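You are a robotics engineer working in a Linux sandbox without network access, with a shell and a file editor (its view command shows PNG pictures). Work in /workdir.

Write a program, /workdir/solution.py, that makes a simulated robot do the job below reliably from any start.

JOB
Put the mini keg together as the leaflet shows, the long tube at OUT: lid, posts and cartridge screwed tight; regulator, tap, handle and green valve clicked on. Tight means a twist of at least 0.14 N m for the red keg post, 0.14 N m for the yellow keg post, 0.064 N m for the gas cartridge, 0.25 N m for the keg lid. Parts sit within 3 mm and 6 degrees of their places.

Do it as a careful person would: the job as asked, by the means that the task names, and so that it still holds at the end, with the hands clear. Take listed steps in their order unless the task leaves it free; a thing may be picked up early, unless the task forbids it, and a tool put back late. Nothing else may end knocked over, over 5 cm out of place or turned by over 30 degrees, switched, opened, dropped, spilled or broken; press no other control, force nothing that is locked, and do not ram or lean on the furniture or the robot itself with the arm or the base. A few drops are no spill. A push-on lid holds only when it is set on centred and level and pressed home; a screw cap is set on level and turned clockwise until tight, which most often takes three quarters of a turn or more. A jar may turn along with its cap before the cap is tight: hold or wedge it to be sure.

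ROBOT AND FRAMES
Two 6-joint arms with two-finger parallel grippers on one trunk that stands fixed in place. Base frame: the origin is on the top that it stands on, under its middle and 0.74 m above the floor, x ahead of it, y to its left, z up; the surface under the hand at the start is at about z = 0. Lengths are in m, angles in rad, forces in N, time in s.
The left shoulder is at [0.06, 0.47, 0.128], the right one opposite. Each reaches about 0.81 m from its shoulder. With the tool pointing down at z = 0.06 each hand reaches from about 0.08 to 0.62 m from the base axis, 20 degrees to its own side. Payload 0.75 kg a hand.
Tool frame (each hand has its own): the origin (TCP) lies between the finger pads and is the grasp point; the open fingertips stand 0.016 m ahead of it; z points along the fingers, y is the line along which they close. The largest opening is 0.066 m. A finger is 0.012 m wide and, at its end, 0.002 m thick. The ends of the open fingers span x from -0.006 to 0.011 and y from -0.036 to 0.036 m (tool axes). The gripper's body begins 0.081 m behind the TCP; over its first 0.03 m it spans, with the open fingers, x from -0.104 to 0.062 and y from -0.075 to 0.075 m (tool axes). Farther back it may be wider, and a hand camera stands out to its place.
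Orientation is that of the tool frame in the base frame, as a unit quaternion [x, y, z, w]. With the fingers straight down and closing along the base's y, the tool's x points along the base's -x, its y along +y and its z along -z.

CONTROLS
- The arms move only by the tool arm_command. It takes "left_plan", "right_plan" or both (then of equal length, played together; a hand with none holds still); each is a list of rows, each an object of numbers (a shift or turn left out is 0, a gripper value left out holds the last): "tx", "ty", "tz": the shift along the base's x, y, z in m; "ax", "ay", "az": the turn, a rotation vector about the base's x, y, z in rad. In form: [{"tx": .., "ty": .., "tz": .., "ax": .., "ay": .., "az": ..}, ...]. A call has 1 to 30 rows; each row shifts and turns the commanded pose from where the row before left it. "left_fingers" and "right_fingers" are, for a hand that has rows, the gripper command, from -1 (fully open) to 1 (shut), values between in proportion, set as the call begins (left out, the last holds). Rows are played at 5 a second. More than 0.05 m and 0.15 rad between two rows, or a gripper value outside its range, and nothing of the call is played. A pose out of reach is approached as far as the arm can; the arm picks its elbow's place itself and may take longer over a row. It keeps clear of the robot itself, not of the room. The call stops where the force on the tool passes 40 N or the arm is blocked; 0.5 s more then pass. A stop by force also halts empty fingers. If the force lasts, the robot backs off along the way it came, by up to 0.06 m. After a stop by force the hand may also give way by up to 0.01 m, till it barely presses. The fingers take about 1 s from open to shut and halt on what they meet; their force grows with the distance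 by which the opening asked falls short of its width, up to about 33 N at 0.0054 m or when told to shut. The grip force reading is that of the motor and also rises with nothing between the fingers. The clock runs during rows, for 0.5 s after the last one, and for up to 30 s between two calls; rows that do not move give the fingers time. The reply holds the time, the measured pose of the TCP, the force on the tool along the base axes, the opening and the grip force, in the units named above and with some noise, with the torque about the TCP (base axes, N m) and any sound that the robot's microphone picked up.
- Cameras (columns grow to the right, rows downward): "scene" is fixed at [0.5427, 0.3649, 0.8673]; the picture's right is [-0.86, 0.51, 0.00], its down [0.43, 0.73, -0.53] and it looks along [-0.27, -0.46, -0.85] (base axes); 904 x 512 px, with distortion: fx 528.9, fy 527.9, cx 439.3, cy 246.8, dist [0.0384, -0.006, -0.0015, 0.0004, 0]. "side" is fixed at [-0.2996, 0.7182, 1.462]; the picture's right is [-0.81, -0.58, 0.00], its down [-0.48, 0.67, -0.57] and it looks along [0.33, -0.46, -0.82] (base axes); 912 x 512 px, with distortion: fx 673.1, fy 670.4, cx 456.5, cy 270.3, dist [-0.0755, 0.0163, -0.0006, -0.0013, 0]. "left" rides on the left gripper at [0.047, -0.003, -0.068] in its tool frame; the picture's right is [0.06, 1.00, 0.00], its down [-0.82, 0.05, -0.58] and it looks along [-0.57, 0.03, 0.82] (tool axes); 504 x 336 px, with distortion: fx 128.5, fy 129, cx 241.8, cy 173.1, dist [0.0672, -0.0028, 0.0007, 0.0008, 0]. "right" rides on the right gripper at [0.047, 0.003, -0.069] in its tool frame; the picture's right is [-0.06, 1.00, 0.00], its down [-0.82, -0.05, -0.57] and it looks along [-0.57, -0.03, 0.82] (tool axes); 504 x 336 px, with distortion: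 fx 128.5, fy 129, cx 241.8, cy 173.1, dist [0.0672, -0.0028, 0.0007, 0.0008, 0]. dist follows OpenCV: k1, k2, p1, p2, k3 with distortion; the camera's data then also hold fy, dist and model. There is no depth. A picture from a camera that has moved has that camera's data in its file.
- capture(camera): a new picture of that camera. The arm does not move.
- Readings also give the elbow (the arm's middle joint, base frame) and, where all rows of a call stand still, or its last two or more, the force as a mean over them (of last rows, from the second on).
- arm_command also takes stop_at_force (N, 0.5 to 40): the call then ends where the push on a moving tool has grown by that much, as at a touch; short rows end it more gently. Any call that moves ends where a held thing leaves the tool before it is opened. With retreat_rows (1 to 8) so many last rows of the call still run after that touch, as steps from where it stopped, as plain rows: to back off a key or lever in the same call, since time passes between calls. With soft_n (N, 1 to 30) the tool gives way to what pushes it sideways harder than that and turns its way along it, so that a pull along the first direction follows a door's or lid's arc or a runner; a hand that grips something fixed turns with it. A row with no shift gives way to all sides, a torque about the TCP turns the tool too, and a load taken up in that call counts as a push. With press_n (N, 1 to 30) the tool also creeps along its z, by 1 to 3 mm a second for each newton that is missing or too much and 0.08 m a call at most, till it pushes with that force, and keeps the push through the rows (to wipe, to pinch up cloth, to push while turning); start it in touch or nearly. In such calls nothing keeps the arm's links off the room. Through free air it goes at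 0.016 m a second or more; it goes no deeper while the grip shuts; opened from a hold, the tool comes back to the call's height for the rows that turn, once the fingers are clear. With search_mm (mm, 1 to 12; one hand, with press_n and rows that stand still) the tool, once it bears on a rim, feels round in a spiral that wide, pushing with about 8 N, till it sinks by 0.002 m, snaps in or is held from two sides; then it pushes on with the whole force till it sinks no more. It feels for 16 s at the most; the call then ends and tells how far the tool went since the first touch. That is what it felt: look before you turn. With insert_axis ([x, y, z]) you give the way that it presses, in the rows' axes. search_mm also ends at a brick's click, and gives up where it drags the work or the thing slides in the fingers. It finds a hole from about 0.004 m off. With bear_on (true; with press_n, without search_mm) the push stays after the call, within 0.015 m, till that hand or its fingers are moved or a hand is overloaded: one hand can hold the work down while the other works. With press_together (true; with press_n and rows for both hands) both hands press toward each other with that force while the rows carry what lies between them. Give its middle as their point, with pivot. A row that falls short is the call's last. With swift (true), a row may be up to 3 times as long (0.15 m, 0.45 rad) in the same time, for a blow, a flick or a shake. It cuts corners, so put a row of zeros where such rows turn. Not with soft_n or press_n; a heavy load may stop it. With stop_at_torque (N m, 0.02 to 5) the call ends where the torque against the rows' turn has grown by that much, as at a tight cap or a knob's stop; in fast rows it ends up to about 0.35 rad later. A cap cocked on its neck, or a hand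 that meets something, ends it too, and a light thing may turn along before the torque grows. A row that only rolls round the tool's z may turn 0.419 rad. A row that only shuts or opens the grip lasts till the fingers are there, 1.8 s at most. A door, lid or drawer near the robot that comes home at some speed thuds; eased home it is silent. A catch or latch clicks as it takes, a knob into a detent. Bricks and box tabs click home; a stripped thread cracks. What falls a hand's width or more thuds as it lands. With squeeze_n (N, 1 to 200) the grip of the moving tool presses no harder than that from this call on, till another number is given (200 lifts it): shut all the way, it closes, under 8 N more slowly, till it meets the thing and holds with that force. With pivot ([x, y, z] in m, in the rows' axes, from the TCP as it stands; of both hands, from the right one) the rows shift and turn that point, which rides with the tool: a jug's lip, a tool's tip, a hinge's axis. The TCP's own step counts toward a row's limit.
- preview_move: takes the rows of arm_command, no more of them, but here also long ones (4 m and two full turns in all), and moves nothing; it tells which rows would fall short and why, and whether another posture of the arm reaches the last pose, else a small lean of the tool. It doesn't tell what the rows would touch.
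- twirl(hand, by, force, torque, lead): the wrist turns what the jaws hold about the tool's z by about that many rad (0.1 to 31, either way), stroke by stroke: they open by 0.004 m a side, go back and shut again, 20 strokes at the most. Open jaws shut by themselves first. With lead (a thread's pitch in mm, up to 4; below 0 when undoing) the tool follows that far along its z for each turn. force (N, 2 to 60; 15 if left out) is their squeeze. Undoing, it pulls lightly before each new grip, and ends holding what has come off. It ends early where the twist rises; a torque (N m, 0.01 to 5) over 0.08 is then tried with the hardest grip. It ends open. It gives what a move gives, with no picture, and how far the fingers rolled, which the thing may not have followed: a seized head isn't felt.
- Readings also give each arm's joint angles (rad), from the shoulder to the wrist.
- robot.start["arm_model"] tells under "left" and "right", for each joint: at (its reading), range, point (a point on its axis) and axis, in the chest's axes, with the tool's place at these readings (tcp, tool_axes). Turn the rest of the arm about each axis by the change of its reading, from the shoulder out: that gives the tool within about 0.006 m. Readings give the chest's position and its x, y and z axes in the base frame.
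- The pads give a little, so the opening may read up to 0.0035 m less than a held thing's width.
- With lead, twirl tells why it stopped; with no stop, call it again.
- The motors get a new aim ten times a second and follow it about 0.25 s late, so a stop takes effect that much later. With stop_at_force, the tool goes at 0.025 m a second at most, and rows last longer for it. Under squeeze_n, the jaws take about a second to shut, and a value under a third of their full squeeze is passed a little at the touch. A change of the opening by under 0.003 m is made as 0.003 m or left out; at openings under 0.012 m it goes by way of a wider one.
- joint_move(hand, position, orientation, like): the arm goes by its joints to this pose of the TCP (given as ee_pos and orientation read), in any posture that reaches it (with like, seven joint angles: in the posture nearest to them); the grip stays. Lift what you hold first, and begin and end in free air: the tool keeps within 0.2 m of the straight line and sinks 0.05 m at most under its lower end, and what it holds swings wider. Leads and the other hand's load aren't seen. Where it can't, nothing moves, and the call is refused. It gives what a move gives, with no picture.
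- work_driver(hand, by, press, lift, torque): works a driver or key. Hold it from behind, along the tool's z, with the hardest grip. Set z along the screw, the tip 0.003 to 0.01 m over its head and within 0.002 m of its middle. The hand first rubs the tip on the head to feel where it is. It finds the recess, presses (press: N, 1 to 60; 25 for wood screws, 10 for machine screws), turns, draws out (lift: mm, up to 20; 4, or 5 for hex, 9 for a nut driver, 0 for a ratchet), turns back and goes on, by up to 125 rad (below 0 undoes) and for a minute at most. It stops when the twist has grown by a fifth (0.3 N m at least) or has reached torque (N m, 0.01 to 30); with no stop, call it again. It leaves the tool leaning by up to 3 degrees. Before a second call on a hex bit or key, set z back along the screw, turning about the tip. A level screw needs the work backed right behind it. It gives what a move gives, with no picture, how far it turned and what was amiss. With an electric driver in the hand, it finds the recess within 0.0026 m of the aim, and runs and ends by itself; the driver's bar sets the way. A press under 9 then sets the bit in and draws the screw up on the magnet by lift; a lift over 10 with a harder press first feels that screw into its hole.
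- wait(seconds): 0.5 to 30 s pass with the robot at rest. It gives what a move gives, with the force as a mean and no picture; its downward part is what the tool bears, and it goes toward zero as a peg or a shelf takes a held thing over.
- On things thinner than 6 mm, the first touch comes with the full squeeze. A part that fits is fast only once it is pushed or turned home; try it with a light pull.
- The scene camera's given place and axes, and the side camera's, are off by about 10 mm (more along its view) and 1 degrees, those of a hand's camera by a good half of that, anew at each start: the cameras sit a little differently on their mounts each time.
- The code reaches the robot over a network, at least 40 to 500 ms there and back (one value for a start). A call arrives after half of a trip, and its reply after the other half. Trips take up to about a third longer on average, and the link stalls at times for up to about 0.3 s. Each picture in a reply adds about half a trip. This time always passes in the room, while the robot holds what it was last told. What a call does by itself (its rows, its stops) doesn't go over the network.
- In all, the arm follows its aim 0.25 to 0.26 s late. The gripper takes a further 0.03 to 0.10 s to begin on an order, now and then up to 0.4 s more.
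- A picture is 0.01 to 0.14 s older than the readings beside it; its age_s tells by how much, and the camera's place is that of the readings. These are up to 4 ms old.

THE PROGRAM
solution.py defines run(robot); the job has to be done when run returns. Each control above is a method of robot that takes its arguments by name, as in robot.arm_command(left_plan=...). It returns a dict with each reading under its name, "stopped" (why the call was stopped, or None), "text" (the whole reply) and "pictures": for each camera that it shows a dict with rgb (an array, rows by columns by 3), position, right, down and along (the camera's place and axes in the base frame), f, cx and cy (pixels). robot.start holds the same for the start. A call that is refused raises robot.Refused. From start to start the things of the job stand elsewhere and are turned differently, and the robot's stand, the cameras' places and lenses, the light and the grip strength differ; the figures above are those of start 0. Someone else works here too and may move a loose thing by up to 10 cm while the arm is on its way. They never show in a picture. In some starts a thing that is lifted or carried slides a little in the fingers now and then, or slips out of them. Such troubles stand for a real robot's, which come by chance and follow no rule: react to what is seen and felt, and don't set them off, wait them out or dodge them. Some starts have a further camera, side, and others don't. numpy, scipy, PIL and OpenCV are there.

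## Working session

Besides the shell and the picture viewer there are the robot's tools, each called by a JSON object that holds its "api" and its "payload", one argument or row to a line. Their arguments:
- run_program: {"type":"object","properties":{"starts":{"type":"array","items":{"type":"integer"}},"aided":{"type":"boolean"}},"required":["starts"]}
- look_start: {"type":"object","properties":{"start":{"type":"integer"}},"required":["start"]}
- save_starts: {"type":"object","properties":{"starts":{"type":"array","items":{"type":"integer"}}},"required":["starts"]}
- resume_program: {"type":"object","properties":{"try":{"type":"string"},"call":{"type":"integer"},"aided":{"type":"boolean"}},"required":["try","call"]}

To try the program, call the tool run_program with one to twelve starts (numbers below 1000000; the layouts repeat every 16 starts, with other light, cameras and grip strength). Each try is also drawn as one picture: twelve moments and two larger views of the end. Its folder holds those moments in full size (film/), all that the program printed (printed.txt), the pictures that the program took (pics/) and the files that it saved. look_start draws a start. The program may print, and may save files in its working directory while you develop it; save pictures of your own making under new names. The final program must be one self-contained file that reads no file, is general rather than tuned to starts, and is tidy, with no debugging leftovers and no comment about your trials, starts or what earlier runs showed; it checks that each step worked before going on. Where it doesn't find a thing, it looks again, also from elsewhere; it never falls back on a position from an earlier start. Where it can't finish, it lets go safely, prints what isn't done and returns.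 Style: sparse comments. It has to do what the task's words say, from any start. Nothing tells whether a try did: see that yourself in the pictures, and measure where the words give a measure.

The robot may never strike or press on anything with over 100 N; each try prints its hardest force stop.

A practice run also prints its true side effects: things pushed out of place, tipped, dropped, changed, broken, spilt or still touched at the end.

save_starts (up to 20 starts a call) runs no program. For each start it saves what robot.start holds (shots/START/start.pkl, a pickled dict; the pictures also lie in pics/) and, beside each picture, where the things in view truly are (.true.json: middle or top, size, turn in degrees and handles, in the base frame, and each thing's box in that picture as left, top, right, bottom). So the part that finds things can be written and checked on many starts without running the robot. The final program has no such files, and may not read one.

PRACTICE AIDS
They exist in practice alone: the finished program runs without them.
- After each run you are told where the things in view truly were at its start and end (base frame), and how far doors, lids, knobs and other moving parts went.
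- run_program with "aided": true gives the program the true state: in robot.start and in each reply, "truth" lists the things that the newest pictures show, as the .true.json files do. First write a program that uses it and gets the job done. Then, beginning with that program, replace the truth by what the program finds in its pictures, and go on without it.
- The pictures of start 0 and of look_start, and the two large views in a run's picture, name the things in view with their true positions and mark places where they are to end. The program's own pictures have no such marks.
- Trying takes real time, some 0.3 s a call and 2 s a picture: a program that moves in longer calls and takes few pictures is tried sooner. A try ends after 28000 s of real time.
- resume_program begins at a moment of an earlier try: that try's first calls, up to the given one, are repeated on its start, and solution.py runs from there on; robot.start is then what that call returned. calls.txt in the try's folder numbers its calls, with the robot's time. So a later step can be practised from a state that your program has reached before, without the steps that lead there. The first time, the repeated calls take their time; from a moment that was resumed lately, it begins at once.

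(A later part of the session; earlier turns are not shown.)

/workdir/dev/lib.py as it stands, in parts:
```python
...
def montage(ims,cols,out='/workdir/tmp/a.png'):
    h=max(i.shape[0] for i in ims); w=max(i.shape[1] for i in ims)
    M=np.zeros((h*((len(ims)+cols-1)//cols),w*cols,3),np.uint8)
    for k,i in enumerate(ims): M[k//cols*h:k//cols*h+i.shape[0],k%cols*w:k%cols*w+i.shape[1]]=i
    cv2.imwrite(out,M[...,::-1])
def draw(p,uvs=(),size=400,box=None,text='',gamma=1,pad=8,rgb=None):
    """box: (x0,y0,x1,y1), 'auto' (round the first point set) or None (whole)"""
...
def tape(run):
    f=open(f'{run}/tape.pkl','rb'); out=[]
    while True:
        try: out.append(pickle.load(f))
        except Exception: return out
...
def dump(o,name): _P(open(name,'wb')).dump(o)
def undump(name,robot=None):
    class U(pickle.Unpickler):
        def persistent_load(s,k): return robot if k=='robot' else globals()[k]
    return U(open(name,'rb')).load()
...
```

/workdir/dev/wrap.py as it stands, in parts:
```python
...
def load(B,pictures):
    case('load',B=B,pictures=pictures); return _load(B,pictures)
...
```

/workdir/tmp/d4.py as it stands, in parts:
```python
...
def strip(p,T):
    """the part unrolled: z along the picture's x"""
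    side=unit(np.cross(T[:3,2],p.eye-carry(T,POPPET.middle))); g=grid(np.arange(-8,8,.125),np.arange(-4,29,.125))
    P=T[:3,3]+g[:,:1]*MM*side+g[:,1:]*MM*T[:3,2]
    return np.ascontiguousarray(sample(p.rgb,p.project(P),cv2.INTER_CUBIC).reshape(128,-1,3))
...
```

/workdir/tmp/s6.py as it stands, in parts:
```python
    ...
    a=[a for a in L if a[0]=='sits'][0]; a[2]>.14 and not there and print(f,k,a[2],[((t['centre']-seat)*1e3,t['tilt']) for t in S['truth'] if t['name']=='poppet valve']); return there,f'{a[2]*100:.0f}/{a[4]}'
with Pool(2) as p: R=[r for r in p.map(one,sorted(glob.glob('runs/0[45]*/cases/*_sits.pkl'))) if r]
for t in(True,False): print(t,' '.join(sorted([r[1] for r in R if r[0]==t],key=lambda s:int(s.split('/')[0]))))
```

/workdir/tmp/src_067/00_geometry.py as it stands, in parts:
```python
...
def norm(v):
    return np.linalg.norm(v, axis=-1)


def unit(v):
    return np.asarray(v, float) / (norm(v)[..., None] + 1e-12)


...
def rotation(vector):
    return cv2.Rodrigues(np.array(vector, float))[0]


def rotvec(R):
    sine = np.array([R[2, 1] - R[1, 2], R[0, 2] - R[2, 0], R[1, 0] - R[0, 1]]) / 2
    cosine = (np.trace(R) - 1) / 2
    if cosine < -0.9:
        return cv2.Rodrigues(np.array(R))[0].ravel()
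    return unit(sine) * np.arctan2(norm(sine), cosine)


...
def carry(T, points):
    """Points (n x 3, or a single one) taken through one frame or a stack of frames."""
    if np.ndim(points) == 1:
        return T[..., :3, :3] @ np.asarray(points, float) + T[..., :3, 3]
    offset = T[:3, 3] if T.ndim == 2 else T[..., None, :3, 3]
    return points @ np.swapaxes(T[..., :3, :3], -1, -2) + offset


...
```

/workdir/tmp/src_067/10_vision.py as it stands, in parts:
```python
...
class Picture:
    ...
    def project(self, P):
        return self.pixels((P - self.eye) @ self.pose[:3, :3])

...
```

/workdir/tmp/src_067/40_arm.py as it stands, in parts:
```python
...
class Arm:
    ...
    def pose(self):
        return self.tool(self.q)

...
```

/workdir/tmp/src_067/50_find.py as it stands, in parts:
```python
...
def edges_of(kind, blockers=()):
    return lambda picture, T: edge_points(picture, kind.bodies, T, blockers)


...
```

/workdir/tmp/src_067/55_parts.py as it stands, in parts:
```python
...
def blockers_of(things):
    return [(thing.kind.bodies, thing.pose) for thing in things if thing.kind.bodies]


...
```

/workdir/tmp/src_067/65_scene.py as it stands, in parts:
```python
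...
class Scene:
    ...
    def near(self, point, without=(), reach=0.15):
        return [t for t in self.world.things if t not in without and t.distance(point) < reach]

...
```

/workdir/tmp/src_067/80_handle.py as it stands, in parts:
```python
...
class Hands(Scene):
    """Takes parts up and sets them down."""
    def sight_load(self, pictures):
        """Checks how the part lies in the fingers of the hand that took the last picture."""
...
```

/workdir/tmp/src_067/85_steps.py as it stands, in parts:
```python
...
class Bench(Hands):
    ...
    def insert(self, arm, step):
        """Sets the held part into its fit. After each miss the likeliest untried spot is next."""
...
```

{"api": "resume_program", "payload": {
  "try": "067_start118",
  "call": 652,
  "aided": true
}}

```text
start 118: the program ran to its end; ended at 1343 s after 2 calls; force stops 0; side effects: keg gas is still touched; picture: runs/071_start118/film.png
truly, at the start (base frame, m): mini keg middle [0.349, -0.107, 0.063], turned -88.0 degrees; short dip tube middle [0.303, 0.155, 0.018], turned -27.0 degrees; long dip tube middle [0.454, 0.134, 0.057], turned -91.0 degrees; poppet valve middle [0.223, 0.139, 0.013], turned 0.0 degrees; poppet valve middle [0.492, -0.205, 0.013], turned 148.0 degrees; lid gasket middle [0.522, -0.427, 0.003], turned -64.0 degrees; keg lid middle [0.342, -0.308, 0.007], turned 9.0 degrees; relief valve middle [0.395, -0.435, 0.009], turned 72.0 degrees; red keg post middle [0.363, 0.064, 0.013], turned 130.0 degrees; yellow keg post middle [0.176, -0.19, 0.013], turned 10.0 degrees; gas regulator middle [0.2, -0.115, 0.014], turned -63.0 degrees; tap coupler middle [0.256, -0.387, 0.01], turned -140.0 degrees; tap handle middle [0.423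, -0.33, 0.011], turned -46.0 degrees; gas cartridge middle [0.152, -0.023, 0.009], turned -37.0 degrees; pear brew jar middle [0.482, 0.532, 0.061], turned -90.0 degrees; white plug middle [0.399, 0.431, 0.006], turned -180.0 degrees
truly, at the end (base frame, m): mini keg middle [0.349, -0.106, 0.063], turned -88.0 degrees; short dip tube middle [0.347, -0.049, 0.108], turned 169.0 degrees; long dip tube middle [0.35, -0.164, 0.073], turned 17.0 degrees; poppet valve middle [0.351, -0.164, 0.132], turned 164.0 degrees; lid gasket middle [0.349, -0.107, 0.115], turned -150.0 degrees; keg lid middle [0.349, -0.106, 0.125], turned 30.0 degrees; relief valve middle [0.349, -0.106, 0.136], turned -43.0 degrees; red keg post middle [0.347, -0.048, 0.134], turned 163.0 degrees; yellow keg post middle [0.176, -0.19, 0.013], turned 10.0 degrees; gas regulator middle [0.2, -0.115, 0.014], turned -63.0 degrees; tap coupler middle [0.256, -0.387, 0.01], turned -140.0 degrees; tap handle middle [0.423, -0.33, 0.011], turned -46.0 degrees; gas cartridge middle [0.152, -0.023, 0.009], turned -37.0 degrees; cartridge block middle [0.268, 0.1, 0.015], turned -90.0 degrees; tube block middle [0.454, 0.08, 0.011], turned -91.0 degrees; valve block middle [0.478, -0.25, 0.008], turned -90.0 degrees
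start stopped in row 3 (left hand): the arm was blocked; the commanded pose is now the measured one | ["left joints allow a turn about the tool's z of: [1.745, -4.189]", 'stops so far: 1', 'stopped in row 3 (left hand): the arm was blocked; the commanded pose is now the measured one'] 1341.4
    [ 0.343  -0.0379  0.1345] [ 1.353  0.592  0.     1.395 -1.257  1.07  -1.267] 0.0167 [-0.7, 2.1, 0.0] [0.02, 0.03, -0.05]
[('mini keg', [0.349, -0.106, 0.063], 0, -88.0), ('red keg post', [0.347, -0.048, 0.134], 0, 163.0)]
```

{"api": "resume_program", "payload": {
  "try": "067_start118",
  "call": 644,
  "aided": true
}}

```text
start 118: the program ran to its end; ended at 1330 s after 2 calls; force stops 0; side effects: keg gas is still touched; picture: runs/072_start118/film.png
truly, at the start (base frame, m): mini keg middle [0.349, -0.107, 0.063], turned -88.0 degrees; short dip tube middle [0.303, 0.155, 0.018], turned -27.0 degrees; long dip tube middle [0.454, 0.134, 0.057], turned -91.0 degrees; poppet valve middle [0.223, 0.139, 0.013], turned 0.0 degrees; poppet valve middle [0.492, -0.205, 0.013], turned 148.0 degrees; lid gasket middle [0.522, -0.427, 0.003], turned -64.0 degrees; keg lid middle [0.342, -0.308, 0.007], turned 9.0 degrees; relief valve middle [0.395, -0.435, 0.009], turned 72.0 degrees; red keg post middle [0.363, 0.064, 0.013], turned 130.0 degrees; yellow keg post middle [0.176, -0.19, 0.013], turned 10.0 degrees; gas regulator middle [0.2, -0.115, 0.014], turned -63.0 degrees; tap coupler middle [0.256, -0.387, 0.01], turned -140.0 degrees; tap handle middle [0.423, -0.33, 0.011], turned -46.0 degrees; gas cartridge middle [0.152, -0.023, 0.009], turned -37.0 degrees; pear brew jar middle [0.482, 0.532, 0.061], turned -90.0 degrees; white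 plug middle [0.399, 0.431, 0.006], turned -180.0 degrees
truly, at the end (base frame, m): mini keg middle [0.348, -0.107, 0.063], turned -88.0 degrees; short dip tube middle [0.347, -0.049, 0.108], turned 169.0 degrees; long dip tube middle [0.35, -0.165, 0.073], turned 17.0 degrees; poppet valve middle [0.35, -0.164, 0.132], turned 164.0 degrees; lid gasket middle [0.349, -0.108, 0.115], turned -150.0 degrees; keg lid middle [0.348, -0.107, 0.125], turned 30.0 degrees; relief valve middle [0.349, -0.107, 0.136], turned -43.0 degrees; red keg post middle [0.347, -0.05, 0.139], turned 169.0 degrees; yellow keg post middle [0.176, -0.19, 0.013], turned 10.0 degrees; gas regulator middle [0.2, -0.115, 0.014], turned -63.0 degrees; tap coupler middle [0.256, -0.387, 0.01], turned -140.0 degrees; tap handle middle [0.423, -0.33, 0.011], turned -46.0 degrees; gas cartridge middle [0.152, -0.023, 0.009], turned -37.0 degrees; cartridge block middle [0.268, 0.1, 0.015], turned -90.0 degrees; valve block middle [0.478, -0.25, 0.008], turned -90.0 degrees; tube block middle [0.454, 0.08, 0.011], turned -91.0 degrees
start None | ["left joints allow a turn about the tool's z of: [1.745, -4.189]"] 1328.8
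    [ 0.343  -0.04    0.1414] [ 1.358  0.592  0.     1.384 -1.278  1.084 -1.276] 0.0168 [-0.7, 6.2, 7.3] [-0.02, -0.06, -0.11]
[('mini keg', [0.348, -0.107, 0.063], 0, -88.0), ('red keg post', [0.347, -0.05, 0.14], 2, 169.0)]
```

```bash
cd /workdir && for r in 059 060 061 062 063 064 066; do ls -d runs/${r}_* >/dev/null 2>&1 && python dev/final.py $r 2>/dev/null | sed -E 's/^([0-9]+_start[0-9]+).*regulator \[[^]]*\] t[0-9]+ y(-?[0-9]+).*coupler \[([^]]*)\] t[0-9]+ y(-?[0-9]+).*/\1 reg \2 tap \4/' | cut -c1-40; done | tr '\n' ';' | fold -w 200; echo; grep -h "==== tap\|==== regulator" runs/06[2346]*/log.txt | awk '{print $3,$NF}' | sort | uniq -c | sort -rn | head -20; grep -n "TAP\b" -A12 src/30_kinds.py | head -60
```

```text
059_start79 tube [-58, 0, 108] t0;  valv;060_start73 gasket [0, 0, 115] t0; lid [;061_start76 tube [-57, 1, 108] t0;  valv;062_start80 reg 2 tap 0;062_start81 reg -1 tap 4;062_start82 ;062_start83 reg
 0 tap -6;062_start84 reg 3 tap -6;062_start85 gasket [0, 0, 115] t0; lid [;063_start86 reg 2 tap 3;063_start87 reg 1 tap -3;063_start88 reg -2 tap -1;063_start89 reg 1 tap 2;063_start90 reg 0 tap 0;0
63_start91 reg 1 tap 3;063_start92 ;063_start93 reg 1 tap -3;064_start101 reg 1 tap -5;064_start108 reg -3 tap 0;064_start94 gasket [1, 0, 115] t0; lid [;064_start95 reg 2 tap -9;064_start96 reg 2 tap
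 -7;064_start97 reg 0 tap 2;064_start98 reg 2 tap -3;064_start99 reg 0 tap -2;066_start100 reg 0 tap -2;066_start102 reg 1 tap 3;066_start103 reg -1 tap -3;066_start104 reg 3 tap 1;066_start105 reg -1
 tap 0;066_start106 reg 0 tap -6;066_start107 reg -2 tap 2;066_start109 reg 0 tap 0;
     29 regulator 0.00
     28 tap 0.00
      4 regulator 270.00
      4 regulator 255.00
      4 regulator 150.00
      3 regulator 135.00
      2 regulator 90.00
      2 regulator 240.00
      2 regulator 165.00
      2 regulator 120.00
      1 regulator 285.00
158:TAP = Part('tap', [
159-    coupler('black'), rod((0, 0, 31), (0, 0, 41), 2.8, 'steel', (1,)),
160-    rod((0, -12, 24), (0, -35.5, 24), 2.7, 'steel', (1, 2)), rod((0, -35.5, 24), (0, -47, 11.5), 2.7, 'steel', (1,))],
161-    [(98, 14, 1), (98, 166, 1), (0, 0, 0.9)], [Grip(11, 30), Grip(26, 25)])
162-HANDLE = Part('handle', [Lathe([(0, 9), (4, 9), (4, 0), (9.6, 0), (9.6, 10), (12, 44), (9, 50), (0, 50)],
163-                               'brown', soft=(1,))], [(87, 0, 1), (0, 0, 0.9)], [Grip(40, 23.6)])
164-CARTRIDGE = Part('cartridge', [Lathe([(0, 0), (4, 0), (4, 8), (8.9, 18.3), (8.9, 56), (4.8, 64), (0, 64)],
165-                                     'gold', soft=(2, 3, 4))], [(90, 0, 1)], [Grip(36, 17.8), Grip(50, 17.8)])
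166-BLOCKS = [block('tube block', 150, 60, 22, [(-54, 4.5), (-18, 4.5), (18, 3.2), (54, 3.2)], 4, TUBES),
167-          block('cartridge block', 50, 50, 30, [(0, 9.5)], 4, (CARTRIDGE,)),
168-          block('valve block', 44, 44, 16, [(0, 5)], 10, (VALVE,))]
169-TUBE_BLOCK, CARTRIDGE_BLOCK, VALVE_BLOCK = BLOCKS  # dev
170:PARTS = [GASKET, LID, VALVE, SHORT_TUBE, LONG_TUBE, POPPET, POPPET, RED_POST, YELLOW_POST, REGULATOR, TAP,
171-         HANDLE, CARTRIDGE]
```

```bash
cd /workdir && awk '{printf "%s:%s:%s ", $1,$2,substr($4,1,3)}' runs/067_start117/calls.txt | tr ' ' '\n' | awk -F: '$1>930 && $1<1060 {printf "%s%s ", ($3=="cap"?"C":"a"), ($3=="cap"?$1:"")}' | fold -w 200; echo; ls runs/067_start117/pics | grep png | tail -75 | tr '\n' ' '
```

```text
C931 a a a a a a a C939 a a a C943 C944 a C946 C947 a a a a a a a a a a C958 C959 a a a a a a a a a a a a a a a a a a a C979 a a C982 a C984 a a a a a a C991 a a a a C996 C997 a C999 C1000 a a a a a a
 a a a a a a a a a a a a a a a a a a a a a a C1029 a C1031 a C1033 a a a a a a a C1041 a a C1044 C1045 a C1047 C1048 a a a a a a a a a a a 
602_left.png 603_right.png 606_right.png 608_right.png 610_right.png 617_right.png 620_left.png 621_right.png 624_left.png 625_right.png 641_left.png 642_right.png 655_left.png 656_right.png 660_left.png 661_right.png 664_right.png 666_right.png 668_right.png 671_right.png 673_right.png 675_right.png 683_right.png 686_left.png 687_right.png 689_left.png 690_right.png 698_left.png 699_right.png 710_left.png 711_right.png 726_left.png 727_right.png 731_left.png 732_right.png 735_right.png 737_right.png 739_right.png 762_right.png 782_right.png 803_right.png 820_right.png 822_right.png 824_right.png 826_right.png 829_right.png 831_right.png 833_right.png 842_right.png 848_left.png 849_right.png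 851_left.png 852_right.png 855_left.png 856_right.png 865_left.png 866_right.png 870_left.png 871_right.png 875_right.png 877_right.png 879_right.png 901_right.png 921_right.png 942_right.png 964_right.png 967_right.png 969_right.png 971_right.png 979_right.png 982_right.png 987_right.png 989_right.png 991_right.png 999_right.png 
```

```bash
cd /workdir && cat > tmp/yaw.py <<'EOF'
import sys; sys.path.insert(0,'/workdir/dev')
from lib import *
def wrap(a): return (a+180)%360-180
for run in sys.argv[1:]:
    run=glob.glob('/workdir/runs/'+run+'*')[0]
    L=[l for l in open(run+'/log.txt')]
    a=[int(l.split()[0]) for l in L if '==== tap' in l]; b=[int(l.split()[0]) for l in L if '==== cartridge' in l]
    print(run[14:],[l.strip()[5:60] for l in L if '==== tap' in l][-1])
    for f in sorted(glob.glob(run+'/cases/*_load.pkl')):
        n=int(os.path.basename(f)[:4])
        if not a[0]<=n<b[0]: continue
        c=undump(f); B=c['B']; arm=c['pictures'][-1].arm
        t={t['name']:t for t in c['truth']}
        before=arm.pose@arm.grip
        fit=Hands.sight_load(B,c['pictures'])
        y=lambda T:np.degrees(np.arctan2(T[1,0],T[0,0]))
        tp=t.get('tap coupler'); k=t.get('mini keg')
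        print('  ',n,len(c['pictures']),'model-keg %.1f -> %.1f'%(wrap(y(before)-y(B.keg.pose)),wrap(y(fit.pose)-y(B.keg.pose))),'true-keg',tp and k and wrap(tp['yaw']-k['yaw']),'tilt',tp and tp['tilt'],'keg err',k and round(wrap(y(B.keg.pose)-k['yaw']),1),'score %.2f'%fit.score)
EOF
python tmp/yaw.py 064_start95 064_start96 066_start106 066_start103 064_start101 066_start102 2>&1 | grep -v "^ *[0-9]* load\|SLID" | cut -c1-200; sed -n 90,118p dev/lib.py
```

```text
064_start95 === tap right cost 1.87 lean 60.00 depth 8.00 at [0.0 -
   974 1 model-keg -44.9 -> -45.0 true-keg -49.0 tilt 97 keg err 0.2 score 0.43
   979 2 model-keg 0.4 -> 3.0 true-keg 1.0 tilt 3 keg err 0.0 score 0.38
   982 2 model-keg 0.2 -> 0.2 true-keg -2.0 tilt 4 keg err -0.1 score 0.42
064_start96 === tap right cost 2.41 lean 52.50 depth 13.50 at [0.0 
   968 1 model-keg 78.3 -> 70.1 true-keg 62.0 tilt 104 keg err -0.2 score 0.69
   973 2 model-keg 0.4 -> -2.8 true-keg -1.0 tilt 5 keg err -0.2 score 0.40
   976 2 model-keg 0.2 -> 7.3 true-keg 2.0 tilt 3 keg err -0.1 score 0.44
066_start106 ==== tap right cost 1.94 lean 60.00 depth 8.00 at [0.0 
   1080 1 model-keg 118.1 -> 107.4 true-keg 109.0 tilt 105 keg err -0.8 score 0.58
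   1085 2 model-keg -0.5 -> -3.1 true-keg -5.0 tilt 4 keg err -0.4 score 0.54
   1088 2 model-keg -0.2 -> 2.8 true-keg -2.0 tilt 1 keg err -0.2 score 0.50
066_start103 === tap right cost 1.98 lean 60.00 depth 8.00 at [0.0 -
   999 1 model-keg 149.2 -> 148.4 true-keg 147.0 tilt 98 keg err 0.9 score 0.48
   1004 2 model-keg -0.2 -> 0.1 true-keg 1.0 tilt 2 keg err 0.9 score 0.43
   1007 2 model-keg 0.3 -> -0.0 true-keg 1.0 tilt 2 keg err 0.5 score 0.46
   1033 2 model-keg -0.5 -> -4.5 true-keg -7.0 tilt 28 keg err 1.2 score 0.36
064_start101 ==== tap right cost 5.83 lean 67.50 depth 11.00 at [0.0
   1907 1 model-keg 76.7 -> 87.1 true-keg 72.0 tilt 99 keg err -0.0 score 0.59
   1912 2 model-keg 0.4 -> 0.3 true-keg -4.0 tilt 5 keg err 0.1 score 0.48
   1915 2 model-keg 0.3 -> 0.5 true-keg -4.0 tilt 1 keg err 0.3 score 0.44
066_start102 ==== tap right cost 4.19 lean 67.50 depth 13.50 at [0.0
   1177 1 model-keg -56.1 -> -54.2 true-keg -63.0 tilt 98 keg err 0.1 score 0.57
   1181 2 model-keg 0.5 -> -1.0 true-keg 4.0 tilt 2 keg err -0.5 score 0.33
   1184 2 model-keg -0.4 -> 2.1 true-keg 5.0 tilt 0 keg err -0.3 score 0.36

# ---- debugging hooks
SHOWN=[0]; ROBOT=[None]
def note(*words):
    out=[]
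    for x in words:
        if isinstance(x,np.ndarray) and x.ndim: out.append('['+' '.join(f'{v:.1f}' for v in x.ravel())+']')
        elif isinstance(x,(float,np.floating,np.ndarray)): out.append(f'{float(x):.2f}')
        else: out.append(str(x))
    open('log.txt','a').write(f'{getattr(ROBOT[0],"n",0):4} '+' '.join(out)+'\n')
def shown(name,picture,*fits):
    os.makedirs('my',exist_ok=True); SHOWN[0]+=1
    uvs=[picture.project(edge_points(picture,k.bodies,T,spacing=4)[0]) for k,T in fits]
    k,T=fits[0]; u=picture.project(carry(T,k.skin if hasattr(k,'skin') else KEG.bodies[0].corners())); lo,hi=u.min(0),u.max(0); r=max((hi-lo).max()/2+14,32); c=(lo+hi)/2; box=np.r_[c-r,c+r]
    n=getattr(ROBOT[0],"n",0)
    im=np.hstack([draw(picture,(),300,box,f'{n} {name}'),draw(picture,uvs,300,box)])
    cv2.imwrite(f'my/{n:04}_{name}.png',im[...,::-1])
def truth_of(kind,near=None):
    tr=[t for t in getattr(ROBOT[0],'truth',[]) if NAMES.get(t['name']) is kind or (kind is KEG and t['name']=='mini keg')]
    if near is not None: tr.sort(key=lambda t:norm(near-t['centre']))
    return tr[0] if tr else None
def say_truth(kind,near=None):
    t=truth_of(kind,near); k=truth_of(KEG)
    if t and k:
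        rel=turn(Z,-k['yaw']*DEG)@(np.array(t['centre'])-[*k['centre'][:2],0])
        note('TRUTH',kind.name,rel*1e3,'yaw',t['yaw'],'tilt',t['tilt'],'keg',np.array(k['centre'])*1e3,k['yaw'],k['tilt'],{a:b for a,b in t.items() if a not in('name','centre','size','yaw','tilt','box','foot_top_z')} or '')
    else: note('TRUTH none',kind.name,t)
Solid.bore=-1.
def guarded(f):
```

```bash
cd /workdir && cat src/10_vision.py | sed -n 60,305p
```

```text
    def slope(self, uv, normal, sign=0):
        """Strength of an edge across normal; with sign, only of one that brightens that way."""
        du, dv = (sample(g, uv) for g in self.gradient())
        across = du * normal[..., :1] + dv * normal[..., 1:]
        along = du * normal[..., 1:] - dv * normal[..., :1]
        strength = np.maximum(norm(across) - 0.7 * norm(along), 0)
        return strength * (sign * across[..., 0] >= 0)


def sample(image, uv, mode=cv2.INTER_LINEAR):
    flat = np.asarray(uv, np.float32).reshape(-1, 2)
    count = len(flat)
    flat = np.resize(flat, (count // 512 + 1, 512, 2))
    out = cv2.remap(image, flat, None, mode, borderMode=cv2.BORDER_REPLICATE)
    return out.reshape((-1,) + image.shape[2:])[:count].reshape(np.shape(uv)[:-1] + image.shape[2:])


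class Lathe:
    """A body of revolution. Its profile (r, z in mm) runs up the outside and down any bore.

    The rims listed in soft only show against the background."""

    def __init__(self, profile, colour=None, place=np.eye(4), soft=()):
        self.v = np.array(profile, float) * MM
        self.place, self.colour, self.soft = place, colour, soft
        self.d = np.diff(self.v, axis=0)
        self.n = unit(self.d[:, ::-1] * [1, -1])
        self.middle = carry(place, [0, 0, self.v[:, 1].mean()])

    def outline(self, eye, step):
        """Points, with their tangents, on the rims and contours that face the eye."""
        c = carry(inverse(self.place), eye)
        rho, phi = np.hypot(c[0], c[1]), np.arctan2(c[1], c[0])
        limit = (self.n * self.v[:-1]).sum(1) - self.n[:, 1] * c[2]
        points, tangents = [np.zeros((0, 3))], [np.zeros((0, 3))]
        for i in np.flatnonzero(self.v[:, 0]):
            way = ring(1, int(np.clip(2 * np.pi * self.v[i, 0] / step, 8, 120)))
            a, b = max(i - 1, 0), min(i, len(self.n) - 1)
            fa, fb = (self.n[k, 0] * (way @ c) > limit[k] for k in (a, b))
            convex = self.n[a, 0] * self.n[b, 1] >= self.n[a, 1] * self.n[b, 0]
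            way = way[(fa ^ fb) & convex if i in self.soft else fa | fb if convex else fa & fb]
            points.append(way * self.v[i, 0] + UP * self.v[i, 1])
            tangents.append(way[:, [1, 0, 2]] * [-1, 1, 0])
        for i in range(len(self.n)):
            count = int(norm(self.d[i]) / step + 0.3)
            if not count or abs(limit[i]) >= self.n[i, 0] * rho:
                continue
            rz = self.v[i] + self.d[i] * (np.arange(count)[:, None] + 0.5) / count
            for a in phi + np.array([1, -1]) * np.arccos(limit[i] / (self.n[i, 0] * rho)):
                plane = np.array([[np.cos(a), np.sin(a), 0], UP])
                points.append(rz @ plane)
                tangents.append(np.tile(unit(self.d[i]) @ plane, (count, 1)))
        return carry(self.place, np.vstack(points)), np.vstack(tangents) @ self.place[:3, :3].T

    def surface(self, step):
        """Evenly spread points of the outer faces, with their normals."""
        points, normals = [], []
        for v, d, n in zip(self.v, self.d, self.n):
            count = int(norm(d) / step) + 1 if n[0] > -0.1 else 0
            for r, z in v + d * (np.arange(count)[:, None] + 0.5) / max(count, 1):
                way = ring(1, int(2 * np.pi * r * norm(d) / count / step ** 2) + 2)
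                points.append(way * r + UP * z)
                normals.append(way * n[0] + UP * n[1])
        return carry(self.place, np.vstack(points)), np.vstack(normals) @ self.place[:3, :3].T

    def corners(self, count=12):
        return carry(self.place, np.vstack([ring(r, count, z) for r, z in self.v if r > 0]))

    def hit(self, eye, rays):
        """How far each ray gets before it meets the body."""
        c, d = carry(inverse(self.place), eye), rays @ self.place[:3, :3]
        (r0, z0), (dr, dz) = self.v[:-1].T, self.d.T
        flat = np.abs(dz) < 1e-7
        k = np.where(flat, 0, dr / np.where(flat, 1, dz))
        dd, cd, cc = (d[:, :2] ** 2).sum(1)[:, None], (d[:, :2] @ c[:2])[:, None], c[:2] @ c[:2]
        e, g = r0 + k * (c[2] - z0), k * d[:, 2:]
        with np.errstate(all='ignore'):
            t = (z0 - c[2]) / d[:, 2:]
            u = (np.sqrt(cc + 2 * t * cd + t * t * dd) - r0) / dr
            best = np.where(flat & (t > 0) & (u >= 0) & (u <= 1), t, np.inf)
            A, B = dd - g * g, cd - e * g
            root = np.sqrt(B * B - A * (cc - e * e))
            for t in ((-B - root) / A, (-B + root) / A):
                u = (c[2] + t * d[:, 2:] - z0) / dz
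                best = np.where(~flat & (t > 0) & (u >= 0) & (u <= 1) & (t < best), t, best)
        return best.min(1)


class Lines:
    """Straight edges between corners (mm); they hide nothing."""

    def __init__(self, corners, closed=True):
        self.v = np.array(list(corners) + list(corners[:1] if closed else []), float) * MM
        self.middle = self.v.mean(0)

    def outline(self, eye, step):
        points, tangents = [], []
        for a, b in zip(self.v, self.v[1:]):
            count = int(np.clip(norm(b - a) / step, 2, 40))
            points.append(a + (b - a) * np.arange(1, count + 1)[:, None] / (count + 1))
            tangents.append(np.tile(unit(b - a), (count, 1)))
        return np.vstack(points), np.vstack(tangents)

    def hit(self, eye, rays):
        return np.full(len(rays), np.inf)


class Hull:
    """The convex body round some points, grown by a margin."""

    def __init__(self, points, margin=0.):
        planes = np.unique(ConvexHull(points).equations.round(6), axis=0)
        self.normals, self.offsets = planes[:, :3], margin - planes[:, 3]

    def hit(self, eye, rays):
        slope = rays @ self.normals.T
        with np.errstate(all='ignore'):
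            t = (self.offsets - self.normals @ eye) / slope
        near, far = np.where(slope < 0, t, -np.inf).max(1), np.where(slope >= 0, t, np.inf).min(1)
        return np.where((near < far) & (near > 0), near, np.inf)


class Block(Hull):
    """A box that stands on z = 0 (sizes in mm); the edges of its top are what shows."""

    def __init__(self, x, y, z):
        super().__init__(grid([-x / 2, x / 2], [-y / 2, y / 2], [0, z]) * MM)
        top = rectangle(0, 0, z, x / 2, y / 2)
        self.middle, self.outline = top.middle, top.outline


class Sheet(Hull):
    """A flat sheet with four corners (mm); all its edges show but the last."""

    def __init__(self, corners):
        lines = Lines(corners, closed=False)
        super().__init__(np.vstack([lines.v, lines.v + [0.2 * MM, 0, 0]]))
        self.middle, self.outline = lines.middle, lines.outline


def rectangle(x, y, z, half_x, half_y):
    return Lines([(x + a * half_x, y + b * half_y, z) for a, b in ((-1, -1), (1, -1), (1, 1), (-1, 1))])


def hidden(eye, points, blockers):
    """Which points lie behind one of the (bodies, pose) pairs."""
    out = np.zeros(len(points), bool)
    for bodies, T in blockers:
        back = inverse(T)
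        origin = carry(back, eye)
        way = carry(back, points) - origin
        for body in bodies:
            out |= body.hit(origin, unit(way)) < norm(way) - 0.6 * MM
    return out


def edge_points(picture, bodies, T, blockers=(), spacing=2.5):
    """The edges of bodies at pose T that the picture can show: points and tangents."""
    eye = carry(inverse(T), picture.eye)
    found = [b.outline(eye, spacing * max(norm(eye - b.middle), 0.03) / picture.focal[0])
             for b in bodies]
    P = carry(T, np.vstack([p for p, _ in found]))
    t = np.vstack([t for _, t in found]) @ T[:3, :3].T
    keep = picture.shows(picture.project(P))
    P, t = P[keep], t[keep]
    keep = ~hidden(picture.eye, P, [(bodies, T), *blockers, *picture.hands])
    return P[keep], t[keep]


def edge_normals(picture, P, t):
    uv = picture.project(P)
    way = unit(picture.project(P + 1e-4 * t) - uv)
    return uv, way[..., ::-1] * [-1, 1]


def nearest_edges(picture, uv, normal, reach, sign=0):
    """For each point, the offset in pixels to the likeliest edge along its normal, and its strength."""
    s = span(reach + 0.5, 0.5)
    g = picture.slope(uv[:, None] + s[:, None] * normal[:, None], normal[:, None], sign)
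    left, mid, right = g[:, :-2], g[:, 1:-1], g[:, 2:]
    peaks = np.where((mid >= left) & (mid > right), mid, 0)
    k = (np.sqrt(peaks) * np.exp(-(s[1:-1] / reach) ** 2)).argmax(1)
    at = np.arange(len(k)), k
    bend = np.minimum(left[at] - 2 * mid[at] + right[at], -1e-9)
    return s[k + 1] + 0.5 * np.clip(0.5 * (left[at] - right[at]) / bend, -0.5, 0.5), peaks[at]


class Match:
    """Model edges set against those of one picture, as a linear problem in the model's pose."""

    def __init__(self, picture, P, t, about, reach, sign=0):
        self.uv, normal = edge_normals(picture, P, t)
        self.offset, strength = nearest_edges(picture, self.uv, normal, reach, sign)
        self.trust = np.clip(strength / 0.2, 0, 1) ** 2
        self.reach = reach
        pull = np.stack([((picture.project(P + 1e-5 * e) - self.uv) * normal).sum(1) / 1e-5
                         for e in np.eye(3)], 1)
        self.J = np.hstack([pull, np.cross(P - about, pull)])

    def equations(self, step, slack):
        """Normal equations; slack is how far the camera may be off its place (m, rad)."""
        miss = self.offset - self.J @ step
        weight = self.trust / (1 + (miss / (0.3 * self.reach)) ** 2)
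        H, b = self.J.T @ (self.J * weight[:, None]), self.J.T @ (weight * self.offset)
        ease = np.linalg.inv(np.eye(6) + H * np.repeat(slack, 3) ** 2)
        return ease @ H, ease @ b

    def support(self, step):
        return self.trust * np.exp(-((self.offset - self.J @ step) / 0.8) ** 2)


class Fit:
    """A pose fitted to edges in one or more pictures.

    edges(picture, T) gives the model's edge points; doubt (6 deviations along axes) is how far
    the pose may stray from T while it turns about the model's point pivot."""

    def __init__(self, pictures, edges, T, pivot, doubt, reaches=(4, 3, 2, 1.5), axes=np.eye(3),
                 slack=(0, 0), sign=0, start=None):
        basis = np.kron(np.eye(2), axes)
        prior = basis @ np.diag(1 / np.square(doubt)) @ basis.T
        self.pose = T if start is None else start
        for reach in reaches:
            about = carry(self.pose, pivot)
            matches = [Match(p, *edges(p, self.pose), about, reach, sign) for p in pictures]
            home, step = difference(self.pose, T, about), np.zeros(6)
            for _ in range(5):
                self.H, b = (sum(e) for e in zip(*(m.equations(step, slack) for m in matches)))
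                step = np.linalg.solve(self.H + prior, b + prior @ home)
            self.pose = nudged(self.pose, step, about)
        self.about = carry(self.pose, pivot)
        self.alone = nudged(self.pose, np.linalg.solve(self.H + prior / 100, b - self.H @ step),
                            self.about)
        support = np.concatenate([m.support(step) for m in matches])
        self.count = len(support)
        self.score = support.sum() / (self.count + 5)


def likeliest(pictures, edges, T, moves, count=3, sign=0):
    """Of the poses moves @ T, those that bring the most edges onto edges in the pictures."""
    score = np.zeros(len(moves))
    for picture in pictures:
        P, t = edges(picture, T)
        uv, normal = edge_normals(picture, carry(moves, P), t @ np.swapaxes(moves[:, :3, :3], 1, 2))
        score += (np.minimum(picture.slope(uv, normal, sign), 0.3) * picture.shows(uv)).sum(1)
    return moves[np.argsort(-score)[:count]] @ T
```

```bash
cd /workdir && cat > tmp/yaw2.py <<'EOF'
import sys; sys.path.insert(0,'/workdir/dev')
from lib import *
def wrap(a): return (a+180)%360-180
def quat(qv):
    x,y,z,w=np.array(qv)/norm(np.array(qv)); return rotation(2*np.arctan2(norm([x,y,z]),w)*unit(np.array([x,y,z])))
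for run in sys.argv[1:]:
  for run in sorted(glob.glob('/workdir/runs/'+run+'*')):
    if not os.path.exists(run+'/log.txt'): continue
    L=[l for l in open(run+'/log.txt')]
    a=[(int(l.split()[0]),l.split()) for l in L if '==== tap' in l]; b=[int(l.split()[0]) for l in L if '==== cartridge' in l]
    if not a or not b: continue
    side=a[-1][1][3]; lo=[int(l.split()[0]) for l in L if ' load 2' in l and a[0][0]<int(l.split()[0])<b[0]][-1]
    snap=[int(l.split()[0]) for l in L if 'HEARD' in l and lo<int(l.split()[0])<b[0]]
    tr=[int(l.split()[0]) for l in L if ' try ' in l and lo<int(l.split()[0])<b[0]]
    f=open(run+'/tape.pkl','rb'); n=-1; out=[]; R0=None
    while n<b[0]+12:
        c,k,r=pickle.load(f); n+=1
        if n<lo: continue
        t={t['name']:t for t in r.get('truth') or []}
        if n==lo: t0=t.get('tap coupler') and t.get('mini keg') and wrap(t['tap coupler']['yaw']-t['mini keg']['yaw'])
        if snap and n<=snap[0]:
            R=quat(r[side+'_orientation']); R0=R if R0 is None else R0
            out.append(('|' if n in tr else '')+'%.0f'%(rotvec(R@R0.T)[2]/DEG))
        if 'tap coupler' in t and 'mini keg' in t: t1=wrap(t['tap coupler']['yaw']-t['mini keg']['yaw'])
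    print(run[14:],side[0],'lean',a[-1][1][7],'z',a[-1][1][13],'true',t0,'->',t1,':',' '.join(out))
EOF
python tmp/yaw2.py 062 063 064 066 | cut -c1-200
```

```text
Traceback (most recent call last):
  File "/workdir/tmp/yaw2.py", line 22, in <module>
    R=quat(r[side+'_orientation']); R0=R if R0 is None else R0
           ~^^^^^^^^^^^^^^^^^^^^^
KeyError: 'right_orientation'
```

```bash
cd /workdir && sed -i "s/if snap and n<=snap\[0\]:/if snap and n<=snap[0] and 'clock' in r:/" tmp/yaw2.py && python tmp/yaw2.py 062 063 064 066 | cut -c1-170
```

```text
062_start80 r lean -45.00 z 11.0] true 1.0 -> 0.0 : 0 0 -0 -0 -0 0 0 |-0 0 -0 -0 0
062_start81 r lean 75.00 z 11.0] true 3.0 -> 4.0 : 0 0 0 0 0 0 0 -0 0 0 |0 0 0 0
062_start83 r lean 60.00 z 11.0] true -4.0 -> -7.0 : 0 0 0 0 0 -0 -0 -0 |-0 0 -0 -0 -0 -0
062_start84 r lean 52.50 z 11.0] true -4.0 -> -6.0 : 0 -0 0 0 -0 -0 |0 -0 -0 -1 -0
063_start86 r lean 67.50 z 11.0] true 1.0 -> 3.0 : 0 0 0 0 0 0 0 0 0 0 |0 1 1 0
063_start87 r lean 67.50 z 11.0] true 1.0 -> -2.0 : 0 -0 -0 -0 -1 -1 -0 -0 -0 |-0 -0 -0 -1
063_start88 r lean 60.00 z 11.0] true -2.0 -> -1.0 : 0 0 0 1 1 1 0 0 1 1 |1 1 1
063_start89 r lean -60.00 z 11.0] true 2.0 -> 2.0 : 0 0 -0 0 1 0 0 1 |1 1 1 1 1 1
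063_start90 r lean 60.00 z 11.0] true 2.0 -> 0.0 : 0 0 0 1 0 0 0 0 1 |0 0 0 1 0 0
063_start91 r lean 67.50 z 11.0] true 2.0 -> 3.0 : 0 -0 1 1 1 1 1 1 1 1 |1 1 1 1 1
063_start93 r lean 60.00 z 11.0] true -1.0 -> -3.0 : 0 0 -0 0 0 0 0 -0 |0 0 0 0 0
064_start101 r lean 67.50 z 11.0] true -4.0 -> -5.0 : 0 -0 0 0 1 0 0 |1 1 1 0
064_start108 r lean 60.00 z 11.0] true -6.0 -> 0.0 : 0 0 0 0 0 0 |0 1 1 1 1
064_start95 r lean 60.00 z 11.0] true -2.0 -> -8.0 : 0 -0 -0 -0 0 0 -0 0 0 |-0 0 0 0 -0 -0 0
064_start96 r lean 52.50 z 11.0] true 2.0 -> -8.0 : 0 -0 -0 0 0 0 0 1 1 1 1 1 |1 1 1 1 1
064_start97 r lean 75.00 z 11.0] true 1.0 -> 2.0 : 0 -0 -0 -0 |-0 0 0 0 -0
064_start98 r lean 60.00 z 11.0] true -3.0 -> -3.0 : 0 -0 -0 -0 -0 -1 -1 -0 -0 -1 -0 |-0 -1 -0 -1 -1
064_start99 r lean 60.00 z 11.0] true -1.0 -> -2.0 : 0 -0 -0 -0 -0 -0 -0 0 0 -0 |-0 -0 0 -0 -0
066_start100 r lean -45.00 z 11.0] true 0.0 -> -1.0 : 0 0 0 1 1 1 1 1 1 |1 1 1 1 1 1
066_start102 r lean 67.50 z 11.0] true 5.0 -> 4.0 : 0 -0 0 0 0 0 0 0 0 0 |-0 0 0 0 0
066_start103 r lean 60.00 z 11.0] true -7.0 -> -2.0 : 0 0 0 -0 -0 -0 -0 -0 -0 -0 -0 |-0 -0 -0 -0 -0
066_start104 r lean 60.00 z 11.0] true 1.0 -> 0.0 : 0 -0 -0 -1 -1 -1 -1 -1 -0 |-0 -0 -0 -0 0
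066_start105 r lean -60.00 z 11.0] true 1.0 -> 0.0 : 0 0 0 0 0 0 0 -0 -0 0 0 |0 1 0 0 1
066_start106 r lean 60.00 z 11.0] true -2.0 -> -6.0 : 0 -0 0 0 -0 -0 |-0 -0 -1 -0 -1 -1 -1
066_start107 r lean 67.50 z 11.0] true 2.0 -> 2.0 : 0 0 0 0 1 1 1 1 1 |1 1 1 1 1 1
066_start109 r lean 60.00 z 11.0] true 1.0 -> 0.0 : 0 0 0 0 -0 0 0 0 0 0 |0 0 0 0 0
```

```bash
cd /workdir && cat > tmp/yaw3.py <<'EOF'
import sys; sys.path.insert(0,'/workdir/dev')
from lib import *
ims=[]
for f in sys.argv[1:]:
    c=undump(glob.glob('/workdir/runs/'+f.split(':')[0]+'*/cases/'+f.split(':')[1]+'_load.pkl')[0]); B=c['B']
    fit=Hands.sight_load(B,c['pictures']); arm=c['pictures'][-1].arm
    bl=blockers_of(B.near(fit.pose[:3,3],[arm.load],0.03))
    for p in c['pictures']:
        uv=p.project(edges_of(TAP,bl)(p,fit.pose)[0]); u=p.project(carry(fit.pose,TAP.skin)); lo,hi=u.min(0),u.max(0); r=(hi-lo).max()/2+10; m=(lo+hi)/2; box=np.r_[m-r,m+r]
        ims+=[draw(p,(),330,box),draw(p,[uv],330,box)]
montage(ims,4)
EOF
python tmp/yaw3.py 064_start96:0976 066_start106:1088 064_start101:1915 066_start102:1181; sed -n 1,60p src/55_parts.py
```

```text
# ---------------------------------------------------------------- telling the parts apart

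CELL = 0.0025
VIEW_SLACK = (0.4 * MM, 0.003)


def likeness(colour, picture, uv):
    """How well pixels fit a material, from 0 to 1. A mirror shows the wood, but darker."""
    if colour == 'rough':
        return 0.65 * sample(picture.roughness(), uv)
    if colour == 'glint':
        return 1.4 * likeness('steel', picture, uv)
    light, red, yellow = np.moveaxis(sample(picture.tint(), uv), -1, 0)
    warm, hue = red + yellow, red - 0.6 * yellow
    limits = {
        'steel': [(warm, -0.12, -0.35), (np.abs(hue), 0.25, 0.12), (light, -1.1, -0.6)],
        'wood': [(np.abs(warm), 0.4, 0.25), (np.abs(hue), 0.12, 0.06), (light, -0.2, 0)],
        'light': [(light, -0.3, 0.4)],
        'black': [(light, -0.3, -0.8), (warm, 0.05, -0.2)],
        'mirror': [(light, 0, -0.3), (np.abs(hue), 0.15, 0.08)],
        'green': [(hue, -0.15, -0.4), (red, -0.15, -0.35)],
        'yellow': [(hue, -0.08, -0.25), (red, -0.45, -0.3)],
        'gold': [(hue, -0.03, -0.15), (red, -0.4, -0.25)],
        'blue': [(warm, -0.9, -1.3)],
        'red': [(hue, 0.25, 0.45)],
        'orange': [(red, 0.08, 0.22), (hue, 0.02, 0.08), (hue, 0.55, 0.4)],
        'brown': [(hue, 0.03, 0.08), (hue, 0.35, 0.25), (light, 0.1, -0.2)]}
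    return np.prod([ramp(*limit) for limit in limits[colour]], axis=0)


def colour_at(colour, T):
    """Up on the keg, steel parts only stand out by their pattern. Lying, a mirror has a bright back."""
    if colour in ('steel', 'mirror') and T[2, 3] > 0.1:
        return 'rough'
    return 'glint' if colour == 'mirror' and abs(T[2, 2]) < 0.5 else colour


def blockers_of(things):
    return [(thing.kind.bodies, thing.pose) for thing in things if thing.kind.bodies]


def best_views(pictures, point, blockers, count):
    """The nearest pictures that show a point and its surroundings."""
    around = point + ring(0.012, 5)
    showing = [p for p in pictures if p.shows(p.project(around)).sum() > 3]
    showing.sort(key=lambda p: norm(p.eye - point))
    return list(itertools.islice((p for p in showing if hidden(p.eye, around, blockers).sum() < 2), count))


class Ground:
    """A patch of a level surface, and the pictures' views of it past the keg."""

    def __init__(self, pictures, low, high, level=0., keg=None):
        self.xs, self.ys = (np.arange(a, b, CELL) for a, b in zip(low, high))
        self.pictures, self.level, self.masks = pictures, level, []
        for picture in pictures:
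            mask = picture.free.copy()
            if keg:
                uv = picture.project(carry(keg.pose, KEG.bodies[0].corners(24)))
                cv2.fillConvexPoly(mask, cv2.convexHull(uv.round().astype(np.int32)), 0)
```

View /workdir/tmp/a.png

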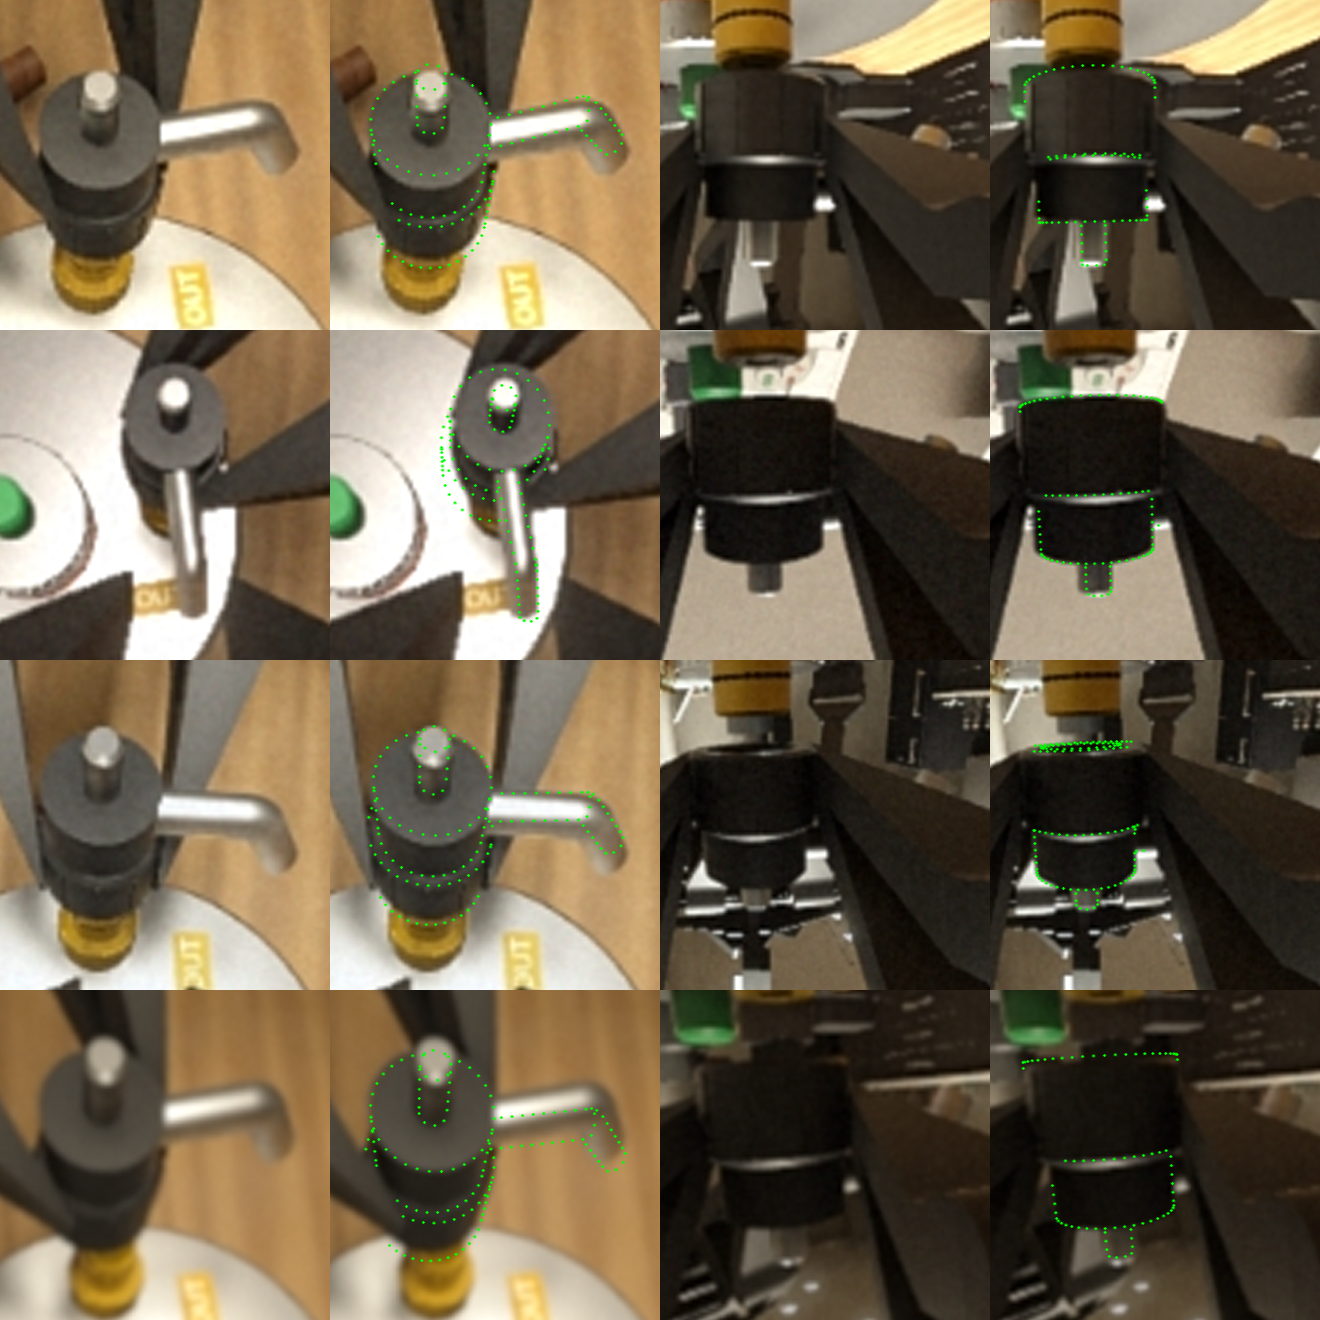

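```bash
cd /workdir && sed -n 1,157p src/30_kinds.py | grep -n "def rod\|def coupler\|REGULATOR\|def edges_of" -A7 | head -70; grep -n "def edges_of" -A8 src/*.py; cat > tmp/yaw4.py <<'EOF'
import sys; sys.path.insert(0,'/workdir/dev')
from lib import *
import lib
lib.note=lambda *a:None
def wrap(a): return (a+180)%360-180
out=[]
for run in sorted(glob.glob('/workdir/runs/06[2346]*')):
    L=[l for l in open(run+'/log.txt')]
    a=[int(l.split()[0]) for l in L if '==== tap' in l]; b=[int(l.split()[0]) for l in L if '==== cartridge' in l]
    if not a or not b: continue
    for f in sorted(glob.glob(run+'/cases/*_load.pkl')):
        n=int(os.path.basename(f)[:4])
        if not a[0]<=n<b[0]: continue
        c=undump(f); B=c['B']; t={t['name']:t for t in c['truth']}
        if len(c['pictures'])<2 or 'tap coupler' not in t or t['tap coupler']['tilt']>8: continue
        out.append((f,wrap(t['tap coupler']['yaw']-t['mini keg']['yaw'])))
pickle.dump(out,open('tmp/tapcases.pkl','wb')); print(len(out))
EOF
python tmp/yaw4.py
```

```text
31:def rod(start, end, radius, colour, soft=()):
32-    length = norm(np.subtract(end, start))
33-    return Lathe([(0, 0), (radius, 0), (radius, length), (0, length)], colour,
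34-                 frame(bend(UP, np.subtract(end, start)), np.array(start) * MM), soft)
35-
36-
37-def filling(body):
38-    """Cylinders that fill the outside of a turned body."""
--
106:def coupler(colour):
107-    return Lathe([(0, 17), (9.4, 17), (9.4, 0), (15, 0), (15, 17.5), (12.5, 17.5), (12.5, 31), (0, 31)],
108-                 colour, soft=(1,))
109-
110-
111-def block(name, x, y, z, holes, floor, holds):
112-    rims = [Lines(ring(r, 8, z) + [along, 0, 0]) for along, r in holes]
113-    kind = Kind(name, [Block(x, y, z), *rims], [box((-x / 2, -y / 2, 0), (x / 2, y / 2, z))], (0, 0, z))
--
154:REGULATOR = Part('regulator', [
155-    coupler('steel'), Lathe([(9.6, 31), (9.6, 40), (4.8, 40), (4.8, 32), (0, 32)], 'steel', soft=(3,)),
156-    rod((0, -12, 34), (0, -22, 34), 13.2, 'black')], [(98.5, -7, 1), (98.5, 187, 1), (0, 0, 0.9)],
157-    [Grip(11, 30), Grip(26, 25), Grip(27, 34.5, -4.75), Grip(27, 34.5, 4.75)])
src/50_find.py:35:def edges_of(kind, blockers=()):
src/50_find.py-36-    return lambda picture, T: edge_points(picture, kind.bodies, T, blockers)
src/50_find.py-37-
src/50_find.py-38-
src/50_find.py-39-def rim_of_keg(picture, T, spacing):
src/50_find.py-40-    return edge_points(picture, KEG.bodies[:1], T, spacing=spacing)
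src/50_find.py-41-
src/50_find.py-42-
src/50_find.py-43-def fit_keg(picture, T, reaches):
80
```

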